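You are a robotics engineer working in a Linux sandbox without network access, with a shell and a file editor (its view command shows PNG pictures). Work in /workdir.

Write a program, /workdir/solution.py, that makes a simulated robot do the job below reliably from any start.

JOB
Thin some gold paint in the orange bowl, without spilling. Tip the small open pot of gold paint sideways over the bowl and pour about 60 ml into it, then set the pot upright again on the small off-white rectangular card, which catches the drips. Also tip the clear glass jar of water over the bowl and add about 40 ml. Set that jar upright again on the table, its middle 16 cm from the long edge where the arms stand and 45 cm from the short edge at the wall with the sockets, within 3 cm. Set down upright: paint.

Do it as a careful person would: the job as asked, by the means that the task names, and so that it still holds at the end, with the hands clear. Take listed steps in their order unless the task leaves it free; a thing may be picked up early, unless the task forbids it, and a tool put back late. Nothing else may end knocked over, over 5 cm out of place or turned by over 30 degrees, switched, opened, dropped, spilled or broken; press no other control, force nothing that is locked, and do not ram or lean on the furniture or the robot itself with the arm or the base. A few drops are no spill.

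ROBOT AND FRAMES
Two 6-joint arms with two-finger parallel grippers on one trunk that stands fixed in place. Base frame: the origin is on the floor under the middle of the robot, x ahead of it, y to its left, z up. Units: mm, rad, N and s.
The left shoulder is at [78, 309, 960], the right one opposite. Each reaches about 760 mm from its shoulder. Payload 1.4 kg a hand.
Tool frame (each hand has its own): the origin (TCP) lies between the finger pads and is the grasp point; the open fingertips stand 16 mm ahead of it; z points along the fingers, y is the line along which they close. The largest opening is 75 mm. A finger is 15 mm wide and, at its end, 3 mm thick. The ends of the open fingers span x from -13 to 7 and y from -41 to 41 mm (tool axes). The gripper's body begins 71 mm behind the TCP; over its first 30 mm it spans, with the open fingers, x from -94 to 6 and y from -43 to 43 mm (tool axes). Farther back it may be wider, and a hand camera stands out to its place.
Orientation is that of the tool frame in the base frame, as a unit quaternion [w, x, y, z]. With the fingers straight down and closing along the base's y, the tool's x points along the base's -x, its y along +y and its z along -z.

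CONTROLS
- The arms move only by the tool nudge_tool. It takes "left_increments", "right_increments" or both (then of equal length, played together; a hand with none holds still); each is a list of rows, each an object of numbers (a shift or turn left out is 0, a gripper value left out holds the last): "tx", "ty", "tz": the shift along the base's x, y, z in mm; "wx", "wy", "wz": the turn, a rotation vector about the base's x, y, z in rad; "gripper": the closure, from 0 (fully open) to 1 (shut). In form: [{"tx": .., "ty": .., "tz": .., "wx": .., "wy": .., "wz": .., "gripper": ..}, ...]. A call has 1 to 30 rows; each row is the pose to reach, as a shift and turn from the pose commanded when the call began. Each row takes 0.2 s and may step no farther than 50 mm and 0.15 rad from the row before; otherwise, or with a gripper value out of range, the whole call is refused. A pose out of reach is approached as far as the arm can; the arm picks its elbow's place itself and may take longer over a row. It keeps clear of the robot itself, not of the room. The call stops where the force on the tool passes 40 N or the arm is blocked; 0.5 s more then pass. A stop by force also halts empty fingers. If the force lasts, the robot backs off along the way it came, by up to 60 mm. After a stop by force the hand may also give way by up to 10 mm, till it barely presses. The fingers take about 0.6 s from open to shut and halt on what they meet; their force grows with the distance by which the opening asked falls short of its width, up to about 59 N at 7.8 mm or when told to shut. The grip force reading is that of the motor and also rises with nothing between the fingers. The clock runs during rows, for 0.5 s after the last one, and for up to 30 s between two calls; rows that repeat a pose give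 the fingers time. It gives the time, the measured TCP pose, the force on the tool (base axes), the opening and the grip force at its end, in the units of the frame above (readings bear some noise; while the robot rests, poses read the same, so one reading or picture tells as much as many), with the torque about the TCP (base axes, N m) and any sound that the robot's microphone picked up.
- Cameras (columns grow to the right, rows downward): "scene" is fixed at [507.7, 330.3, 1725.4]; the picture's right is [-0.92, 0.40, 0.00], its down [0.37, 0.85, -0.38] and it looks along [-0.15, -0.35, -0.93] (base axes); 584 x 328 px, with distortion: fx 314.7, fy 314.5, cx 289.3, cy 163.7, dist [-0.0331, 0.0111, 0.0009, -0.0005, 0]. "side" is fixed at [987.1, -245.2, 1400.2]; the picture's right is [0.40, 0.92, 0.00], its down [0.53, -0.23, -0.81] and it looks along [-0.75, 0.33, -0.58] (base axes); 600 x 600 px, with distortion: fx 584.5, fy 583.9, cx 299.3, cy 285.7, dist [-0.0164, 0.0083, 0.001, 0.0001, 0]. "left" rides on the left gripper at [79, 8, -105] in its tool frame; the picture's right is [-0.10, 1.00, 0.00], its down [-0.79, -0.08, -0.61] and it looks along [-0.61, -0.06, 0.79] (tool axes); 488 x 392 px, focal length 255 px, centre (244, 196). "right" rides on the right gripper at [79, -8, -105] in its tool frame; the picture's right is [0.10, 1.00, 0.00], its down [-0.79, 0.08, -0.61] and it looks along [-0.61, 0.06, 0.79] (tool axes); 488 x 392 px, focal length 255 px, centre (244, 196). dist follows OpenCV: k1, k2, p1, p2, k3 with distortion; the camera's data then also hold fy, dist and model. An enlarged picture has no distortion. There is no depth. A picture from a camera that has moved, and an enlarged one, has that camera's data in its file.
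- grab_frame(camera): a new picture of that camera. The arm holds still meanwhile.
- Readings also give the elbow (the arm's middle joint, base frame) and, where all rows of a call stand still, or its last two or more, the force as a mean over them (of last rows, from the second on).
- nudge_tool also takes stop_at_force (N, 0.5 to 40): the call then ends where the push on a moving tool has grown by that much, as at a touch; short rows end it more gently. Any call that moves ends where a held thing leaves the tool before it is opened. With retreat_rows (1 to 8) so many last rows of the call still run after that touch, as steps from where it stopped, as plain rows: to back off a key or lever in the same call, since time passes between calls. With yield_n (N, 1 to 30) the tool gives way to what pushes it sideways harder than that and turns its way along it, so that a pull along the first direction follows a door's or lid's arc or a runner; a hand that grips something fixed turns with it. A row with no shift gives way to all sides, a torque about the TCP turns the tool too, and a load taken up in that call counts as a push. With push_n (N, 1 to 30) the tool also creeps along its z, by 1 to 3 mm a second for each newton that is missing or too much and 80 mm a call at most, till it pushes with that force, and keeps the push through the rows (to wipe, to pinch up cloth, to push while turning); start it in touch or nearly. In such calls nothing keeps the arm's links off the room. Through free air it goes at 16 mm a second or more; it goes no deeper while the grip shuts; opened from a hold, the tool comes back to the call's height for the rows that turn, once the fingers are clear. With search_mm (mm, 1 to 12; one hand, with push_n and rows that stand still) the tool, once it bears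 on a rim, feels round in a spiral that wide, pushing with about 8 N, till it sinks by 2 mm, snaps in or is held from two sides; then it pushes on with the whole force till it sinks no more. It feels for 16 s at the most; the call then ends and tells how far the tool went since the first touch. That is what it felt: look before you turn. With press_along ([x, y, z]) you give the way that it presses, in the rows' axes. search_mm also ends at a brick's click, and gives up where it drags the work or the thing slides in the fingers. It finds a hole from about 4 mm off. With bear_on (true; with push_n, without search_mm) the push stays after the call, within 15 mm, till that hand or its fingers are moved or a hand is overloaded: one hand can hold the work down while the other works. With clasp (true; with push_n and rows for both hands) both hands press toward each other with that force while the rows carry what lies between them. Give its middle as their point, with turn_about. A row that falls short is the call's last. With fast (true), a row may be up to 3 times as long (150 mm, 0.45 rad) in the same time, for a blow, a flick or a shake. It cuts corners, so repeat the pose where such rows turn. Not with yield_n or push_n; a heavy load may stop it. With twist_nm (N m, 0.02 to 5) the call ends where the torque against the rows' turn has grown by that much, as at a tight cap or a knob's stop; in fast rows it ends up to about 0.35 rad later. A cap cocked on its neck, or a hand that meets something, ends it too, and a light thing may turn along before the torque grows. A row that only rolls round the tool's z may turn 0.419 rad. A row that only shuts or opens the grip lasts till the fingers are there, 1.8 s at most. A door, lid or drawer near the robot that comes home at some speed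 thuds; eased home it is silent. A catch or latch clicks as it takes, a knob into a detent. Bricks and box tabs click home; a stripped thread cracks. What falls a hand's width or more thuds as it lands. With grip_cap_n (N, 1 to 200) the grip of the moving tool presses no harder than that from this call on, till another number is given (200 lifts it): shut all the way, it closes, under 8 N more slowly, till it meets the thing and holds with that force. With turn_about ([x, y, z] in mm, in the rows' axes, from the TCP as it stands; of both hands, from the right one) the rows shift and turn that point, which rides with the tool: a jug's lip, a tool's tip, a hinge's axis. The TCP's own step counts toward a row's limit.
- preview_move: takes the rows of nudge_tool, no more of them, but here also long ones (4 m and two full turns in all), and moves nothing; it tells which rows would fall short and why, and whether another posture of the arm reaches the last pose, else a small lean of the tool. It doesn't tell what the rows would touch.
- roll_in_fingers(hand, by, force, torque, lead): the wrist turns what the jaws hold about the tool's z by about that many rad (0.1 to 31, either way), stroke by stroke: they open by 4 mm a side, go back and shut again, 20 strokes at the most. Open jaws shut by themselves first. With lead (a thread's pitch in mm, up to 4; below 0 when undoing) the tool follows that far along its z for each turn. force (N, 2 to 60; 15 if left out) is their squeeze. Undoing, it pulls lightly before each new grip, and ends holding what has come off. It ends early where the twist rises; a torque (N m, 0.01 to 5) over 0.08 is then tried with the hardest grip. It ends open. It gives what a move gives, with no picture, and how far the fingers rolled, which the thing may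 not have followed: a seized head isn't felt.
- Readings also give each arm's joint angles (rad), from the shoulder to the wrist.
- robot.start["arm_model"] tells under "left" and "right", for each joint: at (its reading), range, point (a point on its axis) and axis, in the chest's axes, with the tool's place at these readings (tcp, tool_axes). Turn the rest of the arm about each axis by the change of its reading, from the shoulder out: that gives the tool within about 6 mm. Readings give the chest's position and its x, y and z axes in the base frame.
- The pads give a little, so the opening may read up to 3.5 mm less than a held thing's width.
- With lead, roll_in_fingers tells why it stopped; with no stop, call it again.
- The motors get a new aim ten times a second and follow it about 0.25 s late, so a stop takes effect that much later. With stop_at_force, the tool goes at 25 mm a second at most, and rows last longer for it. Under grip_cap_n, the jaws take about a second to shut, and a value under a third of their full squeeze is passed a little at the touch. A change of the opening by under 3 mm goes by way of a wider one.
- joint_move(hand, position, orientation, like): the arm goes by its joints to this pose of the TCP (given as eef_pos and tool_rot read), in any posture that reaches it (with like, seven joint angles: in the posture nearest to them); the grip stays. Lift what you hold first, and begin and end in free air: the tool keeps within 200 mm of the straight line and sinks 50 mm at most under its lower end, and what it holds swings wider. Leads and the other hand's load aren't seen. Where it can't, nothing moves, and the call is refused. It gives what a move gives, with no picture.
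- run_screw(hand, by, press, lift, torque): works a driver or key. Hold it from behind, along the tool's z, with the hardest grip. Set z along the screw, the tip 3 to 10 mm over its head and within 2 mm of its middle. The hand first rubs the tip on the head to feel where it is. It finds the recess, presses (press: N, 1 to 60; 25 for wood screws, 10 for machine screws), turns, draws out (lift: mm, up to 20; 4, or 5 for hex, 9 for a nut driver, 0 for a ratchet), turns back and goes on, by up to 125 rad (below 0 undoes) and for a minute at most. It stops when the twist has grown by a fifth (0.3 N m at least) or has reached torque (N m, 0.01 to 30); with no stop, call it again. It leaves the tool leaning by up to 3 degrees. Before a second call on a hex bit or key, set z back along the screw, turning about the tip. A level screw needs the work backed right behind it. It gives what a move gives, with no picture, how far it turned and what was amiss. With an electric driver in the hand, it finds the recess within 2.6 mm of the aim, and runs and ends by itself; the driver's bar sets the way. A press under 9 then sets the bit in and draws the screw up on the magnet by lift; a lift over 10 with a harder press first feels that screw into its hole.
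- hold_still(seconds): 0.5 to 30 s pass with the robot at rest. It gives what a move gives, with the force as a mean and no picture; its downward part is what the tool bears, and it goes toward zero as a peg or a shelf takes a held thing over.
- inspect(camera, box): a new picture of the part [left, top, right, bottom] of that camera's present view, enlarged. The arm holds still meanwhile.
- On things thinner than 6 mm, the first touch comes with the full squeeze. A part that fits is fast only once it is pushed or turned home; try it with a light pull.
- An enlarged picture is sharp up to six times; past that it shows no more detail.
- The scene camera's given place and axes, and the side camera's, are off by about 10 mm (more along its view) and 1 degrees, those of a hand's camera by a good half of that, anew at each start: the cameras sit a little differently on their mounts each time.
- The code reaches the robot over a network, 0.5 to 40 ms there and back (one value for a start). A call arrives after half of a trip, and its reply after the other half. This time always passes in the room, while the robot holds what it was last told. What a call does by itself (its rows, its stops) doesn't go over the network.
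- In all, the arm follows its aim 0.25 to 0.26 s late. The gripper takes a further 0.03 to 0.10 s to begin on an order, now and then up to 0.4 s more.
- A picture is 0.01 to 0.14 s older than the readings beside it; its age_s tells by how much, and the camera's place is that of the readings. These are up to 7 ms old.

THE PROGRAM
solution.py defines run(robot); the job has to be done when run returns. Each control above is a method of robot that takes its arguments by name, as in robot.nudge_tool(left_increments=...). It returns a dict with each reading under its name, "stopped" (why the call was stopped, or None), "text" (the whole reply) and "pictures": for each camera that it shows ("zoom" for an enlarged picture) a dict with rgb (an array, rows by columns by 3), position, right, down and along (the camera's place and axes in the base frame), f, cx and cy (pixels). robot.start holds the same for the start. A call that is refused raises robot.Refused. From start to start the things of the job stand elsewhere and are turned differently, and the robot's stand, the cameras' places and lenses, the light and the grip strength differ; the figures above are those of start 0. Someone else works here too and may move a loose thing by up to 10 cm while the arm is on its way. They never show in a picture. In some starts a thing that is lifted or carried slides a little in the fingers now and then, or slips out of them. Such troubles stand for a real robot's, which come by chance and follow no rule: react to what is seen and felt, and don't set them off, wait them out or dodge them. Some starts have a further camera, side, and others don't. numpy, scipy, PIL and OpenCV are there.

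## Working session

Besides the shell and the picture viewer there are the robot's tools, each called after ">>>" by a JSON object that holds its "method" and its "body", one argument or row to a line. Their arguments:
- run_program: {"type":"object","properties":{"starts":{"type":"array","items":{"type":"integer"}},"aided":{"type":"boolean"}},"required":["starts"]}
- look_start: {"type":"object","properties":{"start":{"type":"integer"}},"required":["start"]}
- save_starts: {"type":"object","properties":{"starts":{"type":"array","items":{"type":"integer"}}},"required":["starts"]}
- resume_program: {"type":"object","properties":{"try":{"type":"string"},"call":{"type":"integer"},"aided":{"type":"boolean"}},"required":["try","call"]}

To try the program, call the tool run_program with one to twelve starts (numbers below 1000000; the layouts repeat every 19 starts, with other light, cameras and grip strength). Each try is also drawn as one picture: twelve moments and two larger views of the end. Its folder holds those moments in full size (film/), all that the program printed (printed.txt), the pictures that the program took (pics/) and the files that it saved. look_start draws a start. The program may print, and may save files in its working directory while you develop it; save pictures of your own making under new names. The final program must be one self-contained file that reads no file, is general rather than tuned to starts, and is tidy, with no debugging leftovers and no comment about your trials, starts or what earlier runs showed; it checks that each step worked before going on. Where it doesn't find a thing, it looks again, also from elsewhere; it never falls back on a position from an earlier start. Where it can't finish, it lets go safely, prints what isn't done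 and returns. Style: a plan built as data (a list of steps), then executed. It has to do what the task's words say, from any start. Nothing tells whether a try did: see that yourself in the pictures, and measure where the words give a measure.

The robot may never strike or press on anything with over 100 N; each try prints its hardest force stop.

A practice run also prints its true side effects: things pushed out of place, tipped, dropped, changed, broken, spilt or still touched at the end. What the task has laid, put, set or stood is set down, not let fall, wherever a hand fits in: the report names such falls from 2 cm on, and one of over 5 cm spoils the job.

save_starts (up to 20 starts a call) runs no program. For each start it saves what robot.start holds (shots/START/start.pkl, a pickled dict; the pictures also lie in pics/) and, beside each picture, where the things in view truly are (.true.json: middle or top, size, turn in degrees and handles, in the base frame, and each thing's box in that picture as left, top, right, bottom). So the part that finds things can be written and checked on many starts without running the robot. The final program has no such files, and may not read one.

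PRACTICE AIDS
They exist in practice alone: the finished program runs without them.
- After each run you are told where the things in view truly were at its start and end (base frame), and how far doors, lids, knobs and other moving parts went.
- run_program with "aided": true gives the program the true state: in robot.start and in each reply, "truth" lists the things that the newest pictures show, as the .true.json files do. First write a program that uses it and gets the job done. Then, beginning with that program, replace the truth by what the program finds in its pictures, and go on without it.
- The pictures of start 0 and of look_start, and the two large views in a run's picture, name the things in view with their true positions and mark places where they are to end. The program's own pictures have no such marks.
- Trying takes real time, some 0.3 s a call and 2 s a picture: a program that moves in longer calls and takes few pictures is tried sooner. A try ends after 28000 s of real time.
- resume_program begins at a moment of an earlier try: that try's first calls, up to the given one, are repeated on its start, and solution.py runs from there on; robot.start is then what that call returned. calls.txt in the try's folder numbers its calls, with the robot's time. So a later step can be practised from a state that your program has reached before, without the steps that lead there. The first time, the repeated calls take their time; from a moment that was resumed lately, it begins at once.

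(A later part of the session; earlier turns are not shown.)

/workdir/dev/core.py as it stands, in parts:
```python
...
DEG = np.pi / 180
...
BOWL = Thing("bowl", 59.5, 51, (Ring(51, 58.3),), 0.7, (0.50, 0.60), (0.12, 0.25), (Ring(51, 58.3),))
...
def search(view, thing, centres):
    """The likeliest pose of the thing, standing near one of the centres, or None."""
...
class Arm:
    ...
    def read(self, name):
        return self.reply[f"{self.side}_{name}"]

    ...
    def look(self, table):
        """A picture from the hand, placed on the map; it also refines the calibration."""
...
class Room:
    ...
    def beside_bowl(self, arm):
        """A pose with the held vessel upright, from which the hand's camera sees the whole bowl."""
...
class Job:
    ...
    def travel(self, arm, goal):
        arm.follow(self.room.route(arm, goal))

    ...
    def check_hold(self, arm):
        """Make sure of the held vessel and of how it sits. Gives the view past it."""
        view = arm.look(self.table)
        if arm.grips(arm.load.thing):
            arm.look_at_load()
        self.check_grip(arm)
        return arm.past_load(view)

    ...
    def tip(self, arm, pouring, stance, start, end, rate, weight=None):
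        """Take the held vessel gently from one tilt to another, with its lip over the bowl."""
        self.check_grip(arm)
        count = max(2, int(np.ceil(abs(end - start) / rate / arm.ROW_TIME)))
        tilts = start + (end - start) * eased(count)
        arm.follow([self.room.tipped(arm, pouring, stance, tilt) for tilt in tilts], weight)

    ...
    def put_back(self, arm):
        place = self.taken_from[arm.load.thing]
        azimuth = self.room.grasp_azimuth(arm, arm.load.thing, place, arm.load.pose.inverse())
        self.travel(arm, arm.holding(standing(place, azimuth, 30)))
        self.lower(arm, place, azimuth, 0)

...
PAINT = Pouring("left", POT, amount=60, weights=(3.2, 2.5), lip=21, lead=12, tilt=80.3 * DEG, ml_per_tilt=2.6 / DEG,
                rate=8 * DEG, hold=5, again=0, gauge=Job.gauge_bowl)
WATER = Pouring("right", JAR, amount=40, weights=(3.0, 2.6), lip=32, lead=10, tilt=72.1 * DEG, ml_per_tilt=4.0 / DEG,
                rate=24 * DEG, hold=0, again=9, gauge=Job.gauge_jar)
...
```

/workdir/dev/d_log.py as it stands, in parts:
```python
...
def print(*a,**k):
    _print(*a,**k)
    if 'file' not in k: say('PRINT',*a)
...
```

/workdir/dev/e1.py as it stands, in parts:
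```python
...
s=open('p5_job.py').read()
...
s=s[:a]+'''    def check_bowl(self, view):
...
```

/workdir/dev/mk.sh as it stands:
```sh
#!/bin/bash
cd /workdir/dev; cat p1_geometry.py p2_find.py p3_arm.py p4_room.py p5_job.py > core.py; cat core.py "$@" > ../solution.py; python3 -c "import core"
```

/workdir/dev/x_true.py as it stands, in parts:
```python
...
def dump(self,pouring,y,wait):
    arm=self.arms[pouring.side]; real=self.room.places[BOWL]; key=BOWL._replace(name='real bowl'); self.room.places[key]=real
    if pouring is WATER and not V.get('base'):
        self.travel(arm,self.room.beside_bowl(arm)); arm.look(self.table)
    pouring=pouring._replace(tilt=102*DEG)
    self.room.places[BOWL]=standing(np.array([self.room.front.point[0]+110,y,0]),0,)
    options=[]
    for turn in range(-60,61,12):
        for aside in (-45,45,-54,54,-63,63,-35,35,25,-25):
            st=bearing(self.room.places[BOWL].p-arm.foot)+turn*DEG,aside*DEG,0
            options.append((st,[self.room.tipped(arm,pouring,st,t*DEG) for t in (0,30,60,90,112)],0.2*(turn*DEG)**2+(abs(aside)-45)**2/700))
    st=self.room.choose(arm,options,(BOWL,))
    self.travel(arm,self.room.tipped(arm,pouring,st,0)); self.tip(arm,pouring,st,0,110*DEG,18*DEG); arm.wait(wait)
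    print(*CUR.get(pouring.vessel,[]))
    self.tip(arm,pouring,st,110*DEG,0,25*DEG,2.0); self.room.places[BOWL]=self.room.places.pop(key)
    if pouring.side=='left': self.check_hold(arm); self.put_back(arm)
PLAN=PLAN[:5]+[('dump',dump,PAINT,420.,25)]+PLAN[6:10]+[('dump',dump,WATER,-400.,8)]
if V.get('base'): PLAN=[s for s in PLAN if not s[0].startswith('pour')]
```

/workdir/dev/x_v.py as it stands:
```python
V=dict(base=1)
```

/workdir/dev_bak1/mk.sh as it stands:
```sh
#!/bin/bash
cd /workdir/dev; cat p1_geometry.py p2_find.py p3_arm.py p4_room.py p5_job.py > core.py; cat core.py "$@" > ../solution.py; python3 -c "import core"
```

```bash
cd /workdir/runs; grep -n -v "fit \|note" 059_start204/log.txt | sed -n 14,62p | cut -c1-260; grep -l "left the tool" */printed.txt | while read f; do echo $f $(grep "left the tool" $f | sed "s/.*step '\(.*\)': .*in row \([0-9]*\).*/[\1 r\2]/"); done
```

```text
17:  31  30.0 look 6 pick_up 3 True gap 75.1
19:  32  32.1   move l 7 [391. 223. 827.] err [-2.3  1.  -1.2] lat 0.0 [0.  0.4 0. ] F [-2.4, 2.3, 0.8] 75.1
20:  32  32.1 look 7 pick_up 4 True gap 75.1
22:  34  33.8   move l 5 [406. 215. 812.] err [-1.1  0.2 -0.1] lat -0.3 [-0.1  0.2 -0.2] F [-2.9, 1.0, 1.7] 75.1
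23:  34  33.8 look 8 pick_up 5 True gap 75.1
25:  35  35.7   move l 6 [427. 209. 793.] err [-0.2  0.3 -0.6] lat 0.2 [ 0.   0.2 -0.2] F [0.3, 1.7, 0.1] 75.1
26:  37  37.0   grip 1.0 57.6 59.1 [427.3 208.  793.8]
27:  37  37.0 look 9 pick_up>check_hold 6 True gap 57.6 ves [427.2 208.2 792.9] 0.0 [([427.0, 213.0, 793.0], 0)]
28:  38  37.0   SLIDE drop 0.4 turn 0.5 tilt 0.5 z 792.5
29:  39  38.6   move l 4 [428. 209. 794.] err [0.8 0.6 0.5] lat 0.8 [ 0.1 -0.1 -0.1] F [0.1, 1.0, -4.0] 57.6
30:  43  41.3 STOPPED nudge_tool stopped in row 8 (left hand): the held thing left the tool; the commanded pose is now the measured one "p: 74.9\nright_grasp_force: 0.0\nright_joint angles: [-0.62, -0.105, 0.0, 1.751, 1.183, 1.562, -0.016]\nright_elbow: [54.1,
31:  43  41.3 PRINT Trouble in the step 'pick up the paint pot': the left arm stopped short: stopped in row 8 (left hand): the held thing left the tool; the commanded pose is now the measured one.
32:  43  41.3 RECOVER
33:  44  43.7   move l 4 [438. 206. 884.] err [ 0.8 -0.6  0.8] lat -0.3 [ 0.  -0.3 -0. ] F [-0.5, 0.5, -1.1] 0.0
34:  45  45.2   grip 0.0 74.6 0.0 [437.3 206.6 883.4]
35:  47  47.9   move l 11 [387. 226. 933.] err [ 2.6 -1.9  1.5] lat -0.7 [-0.2 -0.6  0.2] F [3.2, -1.1, -0.5] 74.6
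36:  49  51.2   move l 9 [374. 213. 941.] err [-1.3 -0.6  0.4] lat -0.9 [-0.1 -0.2 -0.4] F [-3.6, 2.7, -1.5] 74.6
37:  50  51.2 look 11 pick_up>locate>look_down 7 True gap 74.6
39:  50  51.2   azimuth -22 radial -14
40:  51  54.2   move l 8 [388. 228. 863.] err [ 2.3 -0.1  4. ] lat 0.8 [-0.  -0.5  0.3] F [-0.6, -0.8, 2.7] 74.6
41:  52  54.2 look 12 pick_up 8 True gap 74.6
43:  54  56.4   move l 7 [399. 222. 827.] err [-3.8  0.9 -0.9] lat -0.6 [ 0.3  0.4 -0.2] F [-1.9, 1.7, 1.2] 74.6
44:  54  56.4 look 13 pick_up 9 True gap 74.6
46:  56  58.1   move l 5 [417. 214. 814.] err [-0.3 -0.1  1.4] lat -0.2 [ 0.   0.1 -0. ] F [-1.8, 0.7, 1.8] 74.6
47:  57  58.1 look 14 pick_up 10 True gap 74.6
49:  59  60.0   move l 6 [437. 206. 793.] err [-0.3 -0.1 -1.1] lat -0.2 [ 0.   0.2 -0.2] F [-3.9, 2.2, 3.1] 74.6
50:  61  61.3   grip 1.0 57.8 59.1 [437.6 206.1 793.9]
51:  62  61.3 look 15 pick_up>check_hold 11 True gap 57.8 ves [436.9 206.7 793.1] 0.0 [([437.0, 211.0, 793.0], 0)]
52:  62  61.3   SLIDE drop 0.6 turn 0.5 tilt 0.5 z 792.5
53:  64  62.8   move l 4 [438. 207. 795.] err [1.7 0.3 1. ] lat 0.9 [-0.2 -0.1  0.1] F [1.0, -1.1, -5.4] 57.8
54:  69  65.3 STOPPED nudge_tool stopped in row 8 (left hand): the held thing left the tool; the commanded pose is now the measured one ": 74.9\nright_grasp_force: 0.0\nright_joint angles: [-0.621, -0.105, 0.0, 1.751, 1.183, 1.562, -0.016]\nright_elbow: [54.1,
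55:  69  65.3 PRINT Trouble in the step 'pick up the paint pot': the left arm stopped short: stopped in row 8 (left hand): the held thing left the tool; the commanded pose is now the measured one.
56:  69  65.3 RECOVER
57:  75  67.7   move l 4 [447. 205. 884.] err [ 2.  -0.1  1.8] lat 0.7 [-0.  -0.5  0.1] F [1.5, 0.1, 0.4] 0.0
58:  79  69.2   grip 0.0 75.1 0.0 [446.2 204.5 883.9]
59:  86  71.9   move l 11 [396. 224. 932.] err [ 3.4 -1.4  0.3] lat -0.0 [-0.1 -0.1  0.2] F [2.5, -1.4, -0.2] 75.1
60:  95  75.2   move l 9 [381. 212. 941.] err [-0.8  0.2  0.4] lat 0.0 [-0.3 -0.4 -0.3] F [-2.8, 2.0, -1.0] 75.1
61:  96  75.2 look 17 pick_up>locate>look_down 12 True gap 75.1
63:  96  75.2   azimuth -14 radial -14
64: 103  78.2   move l 8 [395. 218. 862.] err [ 2.  -0.1  3. ] lat 0.4 [-0.4 -0.4  0.1] F [-0.7, -0.9, 2.2] 75.1
65: 104  78.2 look 18 pick_up 13 True gap 75.1
67: 108  80.3   move l 7 [407. 213. 826.] err [-3.8 -0.2 -1.8] lat -1.1 [-0.   0.5 -0.1] F [-2.4, 1.6, 1.0] 75.1
68: 109  80.3 look 19 pick_up 14 True gap 75.1
70: 113  82.0   move l 5 [426. 209. 814.] err [0.1 0.4 0.7] lat 0.4 [-0.1  0.3 -0. ] F [-1.6, 0.7, 1.9] 75.1
71: 114  82.0 look 20 pick_up 15 True gap 75.1
73: 119  84.0   move l 6 [446. 204. 795.] err [-0.8  1.   0.6] lat 0.8 [-0.1 -0.1  0. ] F [-2.4, 0.8, 2.2] 75.1
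74: 123  85.3   grip 1.0 59.2 58.9 [445.9 203.6 794.7]
75: 123  85.3 look 21 pick_up>check_hold 16 True gap 59.2 ves [446.6 203.6 793.1] 0.0 [([447.0, 208.0, 793.0], 0)]
76: 124  85.3   SLIDE drop 0.6 turn 0.5 tilt 0.5 z 792.5
011_start45/printed.txt [pick up the paint pot r8]
012_start70/printed.txt [pick up the water jar r8]
013_start79/printed.txt [pick up the water jar r8]
014_start100/printed.txt [pick up the paint pot r8] [pour 60 ml of paint into the bowl r9]
014_start99/printed.txt [pick up the paint pot r8]
017_start43/printed.txt [pour 40 ml of water into the bowl r10]
017_start72/printed.txt [pick up the paint pot r8] [pick up the water jar r8]
018_start52/printed.txt [pick up the paint pot r8]
020_start137/printed.txt [pick up the paint pot r8] [pick up the water jar r8]
023_start162/printed.txt [pick up the paint pot r8]
040_start166/printed.txt [pick up the paint pot r8]
040_start172/printed.txt [pick up the water jar r8]
040_start173/printed.txt [pick up the paint pot r8]
042_start175/printed.txt [pick up the water jar r8]
051_start72/printed.txt [pick up the paint pot r8]
055_start200/printed.txt [pour 40 ml of water into the bowl r13] [pour 40 ml of water into the bowl r8]
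056_start193/printed.txt [pour 60 ml of paint into the bowl r8]
056_start200/printed.txt [pour 60 ml of paint into the bowl r8]
058_start213/printed.txt [pick up the paint pot r8] [pick up the paint pot r8]
059_start204/printed.txt [pick up the paint pot r8] [pick up the paint pot r8]
```

```bash
cd /workdir/runs; python3 - <<'E'
import glob,re,numpy as np
rows=[]
for f in sorted(glob.glob('*/log.txt')):
    L=open(f).read().split('\n'); seq=[]
    for i,l in enumerate(L):
        m=re.search(r'grip 1.0 ([\d.]+) ([\d.]+)',l)
        if m:
            nxt='\n'.join(L[i+1:i+7]); slip='left the tool' in nxt
            drops=[float(x) for x in re.findall(r'SLIDE drop ([-\d.]+)','\n'.join(L[i+1:i+8]))]
            seq.append((f.split('/')[0],float(m[1]),float(m[2]),slip,drops[1] if len(drops)>1 else None))
    rows+=seq
    if any(s[3] for s in seq): print(seq[0][0],[(s[1],s[2],'SLIP' if s[3] else s[4]) for s in seq])
for lo,hi in ((50,64),(64,75)):
    g=np.array([r[1] for r in rows if lo<r[1]<hi]); s=np.array([r[3] for r in rows if lo<r[1]<hi]); print(len(g),s.sum(),np.percentile(g,[0,10,25,50,75,90,100]))
E
```

```text
011_start45 [(57.8, 57.4, 'SLIP'), (57.6, 56.9, None), (70.8, 57.1, None)]
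012_start70 [(57.4, 57.3, None), (71.0, 57.8, 'SLIP'), (70.8, 58.1, None)]
013_start79 [(58.9, 54.3, None), (69.8, 54.1, 'SLIP'), (69.7, 53.3, None)]
014_start100 [(59.0, 56.0, 'SLIP'), (58.0, 55.7, None)]
014_start99 [(58.8, 50.1, 'SLIP'), (57.8, 50.4, None), (70.8, 50.0, None)]
017_start72 [(58.5, 55.4, 'SLIP'), (58.7, 54.5, -0.0), (70.9, 54.6, 'SLIP'), (69.3, 54.7, -0.0)]
018_start52 [(57.9, 58.9, 'SLIP')]
020_start137 [(57.5, 50.0, 'SLIP'), (58.4, 49.7, -0.0), (71.0, 50.1, 'SLIP'), (70.9, 49.9, -0.0)]
051_start72 [(58.3, 54.9, 'SLIP'), (58.3, 54.9, -0.0)]
055_start200 [(58.2, 58.3, -0.0), (70.5, 57.9, -0.0), (70.3, 58.5, 'SLIP'), (69.3, 58.1, -0.0)]
056_start193 [(59.2, 54.0, -0.0), (43.4, 54.0, None), (59.0, 53.8, 'SLIP'), (57.5, 53.9, -0.0)]
056_start200 [(58.2, 57.9, -0.0), (57.8, 57.5, None), (59.2, 58.3, 'SLIP'), (59.0, 57.5, -0.0), (69.8, 57.8, -0.0), (70.0, 57.5, None), (70.9, 58.6, -0.0)]
059_start204 [(57.6, 59.1, 'SLIP'), (57.8, 59.1, 'SLIP'), (59.2, 58.9, -0.0), (69.6, 59.2, -0.0)]
123 11 [57.1 57.5 57.8 58.4 58.9 59.1 59.5]
89 5 [69.1 69.5 69.7 70.4 70.8 71.  71.5]
```

```bash
cd /workdir/dev; python3 - <<'E'
s=open('x_true.py').read()
i=s.index("PLAN=PLAN[:5]")
s=s[:i]+'''PLAN=PLAN[:5]+[('dump',dump,PAINT,420.,25)] if V['only']=='paint' else PLAN[:2]+PLAN[7:10]+[('dump',dump,WATER,-400.,8)]
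if V.get('base'): PLAN=[s for s in PLAN if not s[0].startswith('pour')]
'''
s=s.replace('''    if pouring is WATER and not V.get('base'):
        self.travel(arm,self.room.beside_bowl(arm)); arm.look(self.table)
''','')
s=s.replace('''    self.tip(arm,pouring,st,110*DEG,0,25*DEG,2.0); self.room.places[BOWL]=self.room.places.pop(key)
    if pouring.side=='left': self.check_hold(arm); self.put_back(arm)
''','')
open('x_true.py','w').write(s)
E
echo "V=dict(base=1,only='water')" > x_v.py; ./mk.sh x_v.py d_log.py x_true.py
```

```text
(no output)
```

>>> {"method": "run_program", "body": {
  "starts": [204],
  "aided": true
}}

```text
start 204: the program ran to its end; ended at 91 s after 64 calls; force stops 0; side effects: rinse jar tipped; spilled 130 ml or g; rinse jar is still touched; something was spilt; picture: runs/060_start204/film.png
truly, at the start (base frame, mm): poster paint jar middle [428.0, 214.0, 793.0], turned -33.0 degrees; bead bowl middle [441.0, 29.0, 775.0], turned -14.0 degrees; cardboard gift tag middle [474.0, 327.0, 751.0], turned 62.0 degrees; rinsing jar middle [322.0, -144.0, 795.0], turned 113.0 degrees; craft table front top [395.0, 120.0, 750.0], turned -90.0 degrees; lid middle [330.0, 270.0, 757.0], turned -90.0 degrees
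truly, at the end (base frame, mm): poster paint jar middle [428.0, 214.0, 793.0], turned -33.0 degrees; bead bowl middle [441.0, 29.0, 775.0], turned -14.0 degrees; cardboard gift tag middle [474.0, 327.0, 751.0], turned 62.0 degrees; rinsing jar middle [369.0, -414.0, 886.0], turned -145.0 degrees; craft table front top [395.0, 120.0, 750.0], turned -90.0 degrees; socket switch middle [602.0, -608.0, 920.0], turned to 0.0 degrees (shut 0.0, open 16.0); lid middle [330.0, 270.0, 757.0], turned -90.0 degrees; glue gun plug middle [690.0, -607.0, 920.0], turned 180.0 degrees; loaded glue stick middle [703.0, -187.0, 868.0], turned 124.0 degrees; glue gun middle [681.0, -154.0, 778.0], turned 124.0 degrees; glue gun stand middle [643.0, -92.0, 766.0], turned to -0.0 degrees (shut 0.0, open 135.0)
truly, parts that move: socket switch turns from 0 (shut) to 16 (open) degrees: 0 at the start, 0 to 0 on the way, 0 at the end; glue gun stand turns from 0 (shut) to 135 (open) degrees: -0 at the start, -0 to -0 on the way, -0 at the end
Trouble in the step 'pick up the water jar': the water jar has slipped in the fingers.

Done.
```

```bash
cd /workdir/dev; echo "V=dict(only='water')" > x_v.py; ./mk.sh x_v.py d_log.py x_true.py
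```

```text
(no output)
```

>>> {"method": "run_program", "body": {
  "starts": [204,205,206,207,208,209,210,211,212,213],
  "aided": true
}}

```text
start 204: the program ran to its end; ended at 87 s after 56 calls; force stops 0; side effects: rinse jar tipped; spilled 92 ml or g; rinse jar is still touched; something was spilt; picture: runs/061_start204/film.png
truly, at the start (base frame, mm): poster paint jar middle [428.0, 214.0, 793.0], turned -33.0 degrees; bead bowl middle [441.0, 29.0, 775.0], turned -14.0 degrees; cardboard gift tag middle [474.0, 327.0, 751.0], turned 62.0 degrees; rinsing jar middle [322.0, -144.0, 795.0], turned 113.0 degrees; craft table front top [395.0, 120.0, 750.0], turned -90.0 degrees; lid middle [330.0, 270.0, 757.0], turned -90.0 degrees
truly, at the end (base frame, mm): poster paint jar middle [428.0, 214.0, 793.0], turned -33.0 degrees; bead bowl middle [441.0, 29.0, 775.0], turned -14.0 degrees; cardboard gift tag middle [474.0, 327.0, 751.0], turned 62.0 degrees; rinsing jar middle [368.0, -415.0, 885.0], turned -149.0 degrees; craft table front top [395.0, 120.0, 750.0], turned -90.0 degrees; socket switch middle [602.0, -608.0, 920.0], turned to 0.0 degrees (shut 0.0, open 16.0); lid middle [330.0, 270.0, 757.0], turned -90.0 degrees; glue gun plug middle [690.0, -607.0, 920.0], turned 180.0 degrees; loaded glue stick middle [703.0, -187.0, 868.0], turned 124.0 degrees; glue gun middle [681.0, -154.0, 778.0], turned 124.0 degrees; glue gun stand middle [643.0, -92.0, 766.0], turned to -0.0 degrees (shut 0.0, open 135.0)
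truly, parts that move: socket switch turns from 0 (shut) to 16 (open) degrees: 0 at the start, 0 to 0 on the way, 0 at the end; glue gun stand turns from 0 (shut) to 135 (open) degrees: -0 at the start, -0 to -0 on the way, -0 at the end
The level shows about 37 ml poured from the water jar.
72.1>71.8 g37 e39
Done.

start 205: the program ran to its end; ended at 85 s after 56 calls; force stops 0; side effects: rinse jar tipped; spilled 89 ml or g; rinse jar is still touched; something was spilt; picture: runs/061_start205/film.png
truly, at the start (base frame, mm): poster paint jar middle [512.0, 52.0, 793.0], turned -5.0 degrees; bead bowl middle [512.0, -87.0, 775.0], turned -69.0 degrees; cardboard gift tag middle [472.0, 263.0, 751.0], turned 0.0 degrees; rinsing jar middle [410.0, -266.0, 795.0], turned 162.0 degrees; craft table front top [445.0, 20.0, 750.0], turned -90.0 degrees; lid middle [380.0, 170.0, 757.0], turned -90.0 degrees
truly, at the end (base frame, mm): poster paint jar middle [512.0, 52.0, 793.0], turned -5.0 degrees; bead bowl middle [512.0, -87.0, 775.0], turned -69.0 degrees; cardboard gift tag middle [472.0, 263.0, 751.0], turned 0.0 degrees; rinsing jar middle [417.0, -425.0, 886.0], turned 144.0 degrees; craft table front top [445.0, 20.0, 750.0], turned -90.0 degrees; loaded glue stick middle [753.0, -287.0, 868.0], turned 124.0 degrees; glue gun middle [731.0, -254.0, 778.0], turned 124.0 degrees; socket switch middle [652.0, -708.0, 920.0], turned to 0.0 degrees (shut 0.0, open 16.0); glue gun trigger middle [739.0, -267.0, 794.0], turned to -0.0 degrees (shut 0.0, open 16.0); glue gun stand middle [693.0, -193.0, 766.0], turned to -0.0 degrees (shut 0.0, open 135.0); glue gun plug middle [740.0, -707.0, 920.0], turned 180.0 degrees
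truly, parts that move: socket switch turns from 0 (shut) to 16 (open) degrees: 0 at the start, 0 to 0 on the way, 0 at the end; glue gun trigger turns from 0 (shut) to 16 (open) degrees: -0 at the start, -0 to -0 on the way, -0 at the end; glue gun stand turns from 0 (shut) to 135 (open) degrees: -0 at the start, -0 to -0 on the way, -0 at the end; glue gun switch slides from 0 (shut) to 9 (open) mm: -0 at the start, -0 to -0 on the way, -0 at the end
The level shows about 42 ml poured from the water jar.
72.1>71.9 g42 e39
Done.

start 206: the program ran to its end; ended at 115 s after 70 calls; force stops 0; side effects: rinse jar tipped; spilled 89 ml or g; rinse jar is still touched; something was spilt; picture: runs/061_start206/film.png
truly, at the start (base frame, mm): poster paint jar middle [470.0, 69.0, 793.0], turned 108.0 degrees; bead bowl middle [570.0, -58.0, 775.0], turned 173.0 degrees; cardboard gift tag middle [522.0, 189.0, 751.0], turned -105.0 degrees; rinsing jar middle [388.0, -305.0, 795.0], turned -10.0 degrees; craft table front top [445.0, 70.0, 750.0], turned -90.0 degrees; lid middle [380.0, 220.0, 757.0], turned -90.0 degrees
truly, at the end (base frame, mm): poster paint jar middle [470.0, 69.0, 793.0], turned 108.0 degrees; bead bowl middle [570.0, -58.0, 775.0], turned 173.0 degrees; cardboard gift tag middle [522.0, 189.0, 751.0], turned -105.0 degrees; rinsing jar middle [439.0, -373.0, 890.0], turned -3.0 degrees; craft table front top [445.0, 70.0, 750.0], turned -90.0 degrees; glue gun switch middle [725.0, -228.0, 839.0], slid to -0.0 (shut 0.0, open 9.0); loaded glue stick middle [753.0, -237.0, 868.0], turned 124.0 degrees; glue gun middle [731.0, -204.0, 778.0], turned 124.0 degrees; socket switch middle [652.0, -658.0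, 920.0], turned to 0.0 degrees (shut 0.0, open 16.0); glue gun stand middle [693.0, -143.0, 766.0], turned to -0.0 degrees (shut 0.0, open 135.0); lid middle [380.0, 220.0, 757.0], turned -90.0 degrees; glue gun plug middle [740.0, -657.0, 920.0], turned 180.0 degrees
truly, parts that move: socket switch turns from 0 (shut) to 16 (open) degrees: 0 at the start, 0 to 0 on the way, 0 at the end; glue gun switch slides from 0 (shut) to 9 (open) mm: -0 at the start, -0 to -0 on the way, -0 at the end; glue gun trigger turns from 0 (shut) to 16 (open) degrees: -0 at the start, -0 to -0 on the way, -0 at the end; glue gun stand turns from 0 (shut) to 135 (open) degrees: -0 at the start, -0 to -0 on the way, -0 at the end
The level shows about 37 ml poured from the water jar.
72.1>71.6 g33 e31 69.6>69.2 g37 e38
Done.

start 207: the program ran to its end; ended at 88 s after 56 calls; force stops 0; side effects: rinse jar tipped; spilled 89 ml or g; rinse jar is still touched; something was spilt; picture: runs/061_start207/film.png
truly, at the start (base frame, mm): poster paint jar middle [523.0, 133.0, 793.0], turned 50.0 degrees; bead bowl middle [460.0, -16.0, 775.0], turned 170.0 degrees; cardboard gift tag middle [478.0, 254.0, 751.0], turned 83.0 degrees; rinsing jar middle [405.0, -254.0, 795.0], turned 122.0 degrees; craft table front top [445.0, 70.0, 750.0], turned -90.0 degrees; lid middle [380.0, 220.0, 757.0], turned -90.0 degrees
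truly, at the end (base frame, mm): poster paint jar middle [523.0, 133.0, 793.0], turned 50.0 degrees; bead bowl middle [460.0, -16.0, 775.0], turned 170.0 degrees; cardboard gift tag middle [478.0, 254.0, 751.0], turned 83.0 degrees; rinsing jar middle [427.0, -377.0, 889.0], turned -15.0 degrees; craft table front top [445.0, 70.0, 750.0], turned -90.0 degrees; loaded glue stick middle [753.0, -237.0, 868.0], turned 124.0 degrees; glue gun middle [731.0, -204.0, 778.0], turned 124.0 degrees; glue gun trigger middle [739.0, -217.0, 794.0], turned to -0.0 degrees (shut 0.0, open 16.0); socket switch middle [652.0, -658.0, 920.0], turned to 0.0 degrees (shut 0.0, open 16.0); glue gun stand middle [693.0, -143.0, 766.0], turned to -0.0 degrees (shut 0.0, open 135.0); lid middle [380.0, 220.0, 757.0], turned -90.0 degrees; glue gun plug middle [740.0, -657.0, 920.0], turned 180.0 degrees
truly, parts that move: socket switch turns from 0 (shut) to 16 (open) degrees: 0 at the start, 0 to 0 on the way, 0 at the end; glue gun trigger turns from 0 (shut) to 16 (open) degrees: -0 at the start, -0 to -0 on the way, -0 at the end; glue gun stand turns from 0 (shut) to 135 (open) degrees: -0 at the start, -0 to -0 on the way, -0 at the end
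The level shows about 41 ml poured from the water jar.
72.1>71.7 g41 e38
Done.

start 208: the program ran to its end; ended at 107 s after 67 calls; force stops 0; side effects: rinse jar tipped; spilled 87 ml or g; rinse jar is still touched; something was spilt; picture: runs/061_start208/film.png
truly, at the start (base frame, mm): poster paint jar middle [456.0, 44.0, 793.0], turned 132.0 degrees; bead bowl middle [604.0, -28.0, 775.0], turned -73.0 degrees; cardboard gift tag middle [555.0, 307.0, 751.0], turned 92.0 degrees; rinsing jar middle [404.0, -247.0, 795.0], turned 121.0 degrees; craft table front top [495.0, 70.0, 750.0], turned -90.0 degrees; lid middle [430.0, 220.0, 757.0], turned -90.0 degrees
truly, at the end (base frame, mm): poster paint jar middle [456.0, 44.0, 793.0], turned 132.0 degrees; bead bowl middle [604.0, -28.0, 775.0], turned -73.0 degrees; cardboard gift tag middle [555.0, 307.0, 751.0], turned 92.0 degrees; rinsing jar middle [474.0, -417.0, 890.0], turned 165.0 degrees; craft table front top [495.0, 70.0, 750.0], turned -90.0 degrees; socket switch middle [702.0, -658.0, 920.0], turned to 0.0 degrees (shut 0.0, open 16.0); loaded glue stick middle [803.0, -237.0, 868.0], turned 124.0 degrees; glue gun middle [781.0, -204.0, 778.0], turned 124.0 degrees; glue gun trigger middle [789.0, -217.0, 794.0], turned to -0.0 degrees (shut 0.0, open 16.0); glue gun plug middle [790.0, -657.0, 920.0], turned 180.0 degrees; glue gun stand middle [743.0, -143.0, 766.0], turned to -0.0 degrees (shut 0.0, open 135.0); lid middle [430.0, 220.0, 757.0], turned -90.0 degrees
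truly, parts that move: socket switch turns from 0 (shut) to 16 (open) degrees: 0 at the start, 0 to 0 on the way, 0 at the end; glue gun trigger turns from 0 (shut) to 16 (open) degrees: -0 at the start, -0 to -0 on the way, -0 at the end; glue gun stand turns from 0 (shut) to 135 (open) degrees: -0 at the start, -0 to -0 on the way, -0 at the end; glue gun switch slides from 0 (shut) to 9 (open) mm: -0 at the start, -0 to -0 on the way, -0 at the end
Trouble in the step 'pick up the water jar': the water jar seems to have been moved.
The level shows about 43 ml poured from the water jar.
72.1>72.4 g43 e41
Done.

start 209: the program ran to its end; ended at 86 s after 56 calls; force stops 0; side effects: rinse jar tipped; spilled 89 ml or g; rinse jar is still touched; something was spilt; picture: runs/061_start209/film.png
truly, at the start (base frame, mm): poster paint jar middle [506.0, 75.0, 793.0], turned 27.0 degrees; bead bowl middle [372.0, -78.0, 775.0], turned 0.0 degrees; cardboard gift tag middle [535.0, 270.0, 751.0], turned -113.0 degrees; rinsing jar middle [373.0, -270.0, 795.0], turned -104.0 degrees; craft table front top [445.0, 20.0, 750.0], turned -90.0 degrees; lid middle [380.0, 170.0, 757.0], turned -90.0 degrees
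truly, at the end (base frame, mm): poster paint jar middle [506.0, 75.0, 793.0], turned 27.0 degrees; bead bowl middle [372.0, -78.0, 775.0], turned 0.0 degrees; cardboard gift tag middle [535.0, 270.0, 751.0], turned -113.0 degrees; rinsing jar middle [424.0, -426.0, 889.0], turned 122.0 degrees; craft table front top [445.0, 20.0, 750.0], turned -90.0 degrees; loaded glue stick middle [753.0, -287.0, 868.0], turned 124.0 degrees; glue gun middle [731.0, -254.0, 778.0], turned 124.0 degrees; socket switch middle [652.0, -708.0, 920.0], turned to 0.0 degrees (shut 0.0, open 16.0); glue gun trigger middle [739.0, -267.0, 794.0], turned to -0.0 degrees (shut 0.0, open 16.0); glue gun stand middle [693.0, -193.0, 766.0], turned to -0.0 degrees (shut 0.0, open 135.0); glue gun plug middle [740.0, -707.0, 920.0], turned 180.0 degrees
truly, parts that move: socket switch turns from 0 (shut) to 16 (open) degrees: 0 at the start, 0 to 0 on the way, 0 at the end; glue gun trigger turns from 0 (shut) to 16 (open) degrees: -0 at the start, -0 to -0 on the way, -0 at the end; glue gun stand turns from 0 (shut) to 135 (open) degrees: -0 at the start, -0 to -0 on the way, -0 at the end; glue gun switch slides from 0 (shut) to 9 (open) mm: -0 at the start, -0 to -0 on the way, -0 at the end
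The level shows about 42 ml poured from the water jar.
72.1>71.9 g42 e41
Done.

start 210: the program ran to its end; ended at 89 s after 56 calls; force stops 0; side effects: rinse jar tipped; spilled 89 ml or g; rinse jar is still touched; something was spilt; picture: runs/061_start210/film.png
truly, at the start (base frame, mm): poster paint jar middle [568.0, 73.0, 793.0], turned 158.0 degrees; bead bowl middle [535.0, -65.0, 775.0], turned 96.0 degrees; cardboard gift tag middle [574.0, 214.0, 751.0], turned 110.0 degrees; rinsing jar middle [410.0, -217.0, 795.0], turned 32.0 degrees; craft table front top [495.0, 70.0, 750.0], turned -90.0 degrees; lid middle [430.0, 220.0, 757.0], turned -90.0 degrees
truly, at the end (base frame, mm): poster paint jar middle [568.0, 73.0, 793.0], turned 158.0 degrees; bead bowl middle [535.0, -65.0, 775.0], turned 96.0 degrees; cardboard gift tag middle [574.0, 214.0, 751.0], turned 110.0 degrees; rinsing jar middle [487.0, -379.0, 890.0], turned 11.0 degrees; craft table front top [495.0, 70.0, 750.0], turned -90.0 degrees; glue gun switch middle [775.0, -228.0, 839.0], slid to -0.0 (shut 0.0, open 9.0); loaded glue stick middle [803.0, -237.0, 868.0], turned 124.0 degrees; glue gun middle [781.0, -204.0, 778.0], turned 124.0 degrees; socket switch middle [702.0, -658.0, 920.0], turned to 0.0 degrees (shut 0.0, open 16.0); glue gun trigger middle [789.0, -217.0, 794.0], turned to -0.0 degrees (shut 0.0, open 16.0); glue gun stand middle [743.0, -143.0, 766.0], turned to -0.0 degrees (shut 0.0, open 135.0); glue gun plug middle [790.0, -657.0, 920.0], turned 180.0 degrees; lid middle [430.0, 220.0, 757.0], turned -90.0 degrees
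truly, parts that move: socket switch turns from 0 (shut) to 16 (open) degrees: 0 at the start, 0 to 0 on the way, 0 at the end; glue gun switch slides from 0 (shut) to 9 (open) mm: -0 at the start, -0 to -0 on the way, -0 at the end; glue gun trigger turns from 0 (shut) to 16 (open) degrees: -0 at the start, -0 to -0 on the way, -0 at the end; glue gun stand turns from 0 (shut) to 135 (open) degrees: -0 at the start, -0 to -0 on the way, -0 at the end
The level shows about 38 ml poured from the water jar.
72.1>71.9 g38 e38
Done.

start 211: the program ran to its end; ended at 87 s after 56 calls; force stops 0; side effects: rinse jar tipped; spilled 92 ml or g; rinse jar is still touched; something was spilt; picture: runs/061_start211/film.png
truly, at the start (base frame, mm): poster paint jar middle [446.0, 144.0, 793.0], turned 173.0 degrees; bead bowl middle [396.0, -10.0, 775.0], turned -107.0 degrees; cardboard gift tag middle [401.0, 359.0, 751.0], turned 43.0 degrees; rinsing jar middle [309.0, -177.0, 795.0], turned 24.0 degrees; craft table front top [395.0, 70.0, 750.0], turned -90.0 degrees; lid middle [330.0, 220.0, 757.0], turned -90.0 degrees; glue gun stand middle [643.0, -143.0, 766.0], turned to -0.0 degrees (shut 0.0, open 135.0); loaded glue stick middle [703.0, -237.0, 868.0], turned 124.0 degrees; glue gun middle [681.0, -204.0, 778.0], turned 124.0 degrees; glue gun trigger middle [689.0, -217.0, 794.0], turned to -0.0 degrees (shut 0.0, open 16.0)
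truly, at the end (base frame, mm): poster paint jar middle [446.0, 144.0, 793.0], turned 173.0 degrees; bead bowl middle [396.0, -10.0, 775.0], turned -107.0 degrees; cardboard gift tag middle [401.0, 359.0, 751.0], turned 43.0 degrees; rinsing jar middle [364.0, -429.0, 891.0], turned -35.0 degrees; craft table front top [395.0, 70.0, 750.0], turned -90.0 degrees; socket switch middle [602.0, -658.0, 920.0], turned to 0.0 degrees (shut 0.0, open 16.0); loaded glue stick middle [703.0, -237.0, 868.0], turned 124.0 degrees; glue gun middle [681.0, -204.0, 778.0], turned 124.0 degrees; glue gun plug middle [690.0, -657.0, 920.0], turned 180.0 degrees; lid middle [330.0, 220.0, 757.0], turned -90.0 degrees; glue gun stand middle [643.0, -143.0, 766.0], turned to -0.0 degrees (shut 0.0, open 135.0)
truly, parts that move: glue gun stand turns from 0 (shut) to 135 (open) degrees: -0 at the start, -0 to -0 on the way, -0 at the end; glue gun trigger turns from 0 (shut) to 16 (open) degrees: -0 at the start, -0 to -0 on the way, -0 at the end; socket switch turns from 0 (shut) to 16 (open) degrees: 0 at the start, 0 to 0 on the way, 0 at the end; glue gun switch slides from 0 (shut) to 9 (open) mm: -0 at the start, -0 to -0 on the way, -0 at the end
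The level shows about 37 ml poured from the water jar.
72.1>71.6 g37 e38
Done.

start 212: the program ran to its end; ended at 85 s after 56 calls; force stops 0; side effects: rinse jar tipped; spilled 89 ml or g; rinse jar is still touched; something was spilt; picture: runs/061_start212/film.png
truly, at the start (base frame, mm): poster paint jar middle [504.0, 88.0, 793.0], turned 29.0 degrees; bead bowl middle [514.0, -149.0, 775.0], turned 27.0 degrees; cardboard gift tag middle [543.0, 256.0, 751.0], turned 110.0 degrees; rinsing jar middle [382.0, -245.0, 795.0], turned -88.0 degrees; craft table front top [445.0, 20.0, 750.0], turned -90.0 degrees; lid middle [380.0, 170.0, 757.0], turned -90.0 degrees
truly, at the end (base frame, mm): poster paint jar middle [504.0, 88.0, 793.0], turned 29.0 degrees; bead bowl middle [514.0, -149.0, 775.0], turned 27.0 degrees; cardboard gift tag middle [543.0, 256.0, 751.0], turned 110.0 degrees; rinsing jar middle [426.0, -441.0, 896.0], turned 47.0 degrees; craft table front top [445.0, 20.0, 750.0], turned -90.0 degrees; socket switch middle [652.0, -708.0, 920.0], turned to 0.0 degrees (shut 0.0, open 16.0); loaded glue stick middle [753.0, -287.0, 868.0], turned 124.0 degrees; glue gun middle [731.0, -254.0, 778.0], turned 124.0 degrees; glue gun stand middle [693.0, -193.0, 766.0], turned to -0.0 degrees (shut 0.0, open 135.0); glue gun plug middle [740.0, -707.0, 920.0], turned 180.0 degrees
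truly, parts that move: socket switch turns from 0 (shut) to 16 (open) degrees: 0 at the start, 0 to 0 on the way, 0 at the end; glue gun trigger turns from 0 (shut) to 16 (open) degrees: -0 at the start, -0 to -0 on the way, -0 at the end; glue gun stand turns from 0 (shut) to 135 (open) degrees: -0 at the start, -0 to -0 on the way, -0 at the end; glue gun switch slides from 0 (shut) to 9 (open) mm: -0 at the start, -0 to -0 on the way, -0 at the end
The level shows about 38 ml poured from the water jar.
72.1>71.8 g38 e39
Done.

start 213: the program ran to its end; ended at 88 s after 56 calls; force stops 0; side effects: rinse jar tipped; spilled 89 ml or g; rinse jar is still touched; something was spilt; picture: runs/061_start213/film.png
truly, at the start (base frame, mm): poster paint jar middle [394.0, 49.0, 793.0], turned 51.0 degrees; bead bowl middle [472.0, -87.0, 775.0], turned 14.0 degrees; cardboard gift tag middle [505.0, 191.0, 751.0], turned 114.0 degrees; rinsing jar middle [367.0, -307.0, 795.0], turned -168.0 degrees; craft table front top [445.0, 20.0, 750.0], turned -90.0 degrees; lid middle [380.0, 170.0, 757.0], turned -90.0 degrees
truly, at the end (base frame, mm): poster paint jar middle [394.0, 49.0, 793.0], turned 51.0 degrees; bead bowl middle [472.0, -87.0, 775.0], turned 14.0 degrees; cardboard gift tag middle [505.0, 191.0, 751.0], turned 114.0 degrees; rinsing jar middle [420.0, -420.0, 888.0], turned 24.0 degrees; craft table front top [445.0, 20.0, 750.0], turned -90.0 degrees; glue gun middle [731.0, -254.0, 778.0], turned 124.0 degrees; socket switch middle [652.0, -708.0, 920.0], turned to 0.0 degrees (shut 0.0, open 16.0); glue gun stand middle [693.0, -193.0, 766.0], turned to -0.0 degrees (shut 0.0, open 135.0); glue gun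 plug middle [740.0, -707.0, 920.0], turned 180.0 degrees
truly, parts that move: socket switch turns from 0 (shut) to 16 (open) degrees: 0 at the start, 0 to 0 on the way, 0 at the end; glue gun trigger turns from 0 (shut) to 16 (open) degrees: -0 at the start, -0 to -0 on the way, -0 at the end; glue gun stand turns from 0 (shut) to 135 (open) degrees: -0 at the start, -0 to -0 on the way, -0 at the end; glue gun switch slides from 0 (shut) to 9 (open) mm: -0 at the start, -0 to -0 on the way, -0 at the end
The level shows about 42 ml poured from the water jar.
72.1>71.7 g42 e37
Done.
```

```bash
cd /workdir/dev; echo "V=dict(only='paint')" > x_v.py; ./mk.sh x_v.py d_log.py x_true.py
```

```text
(no output)
```

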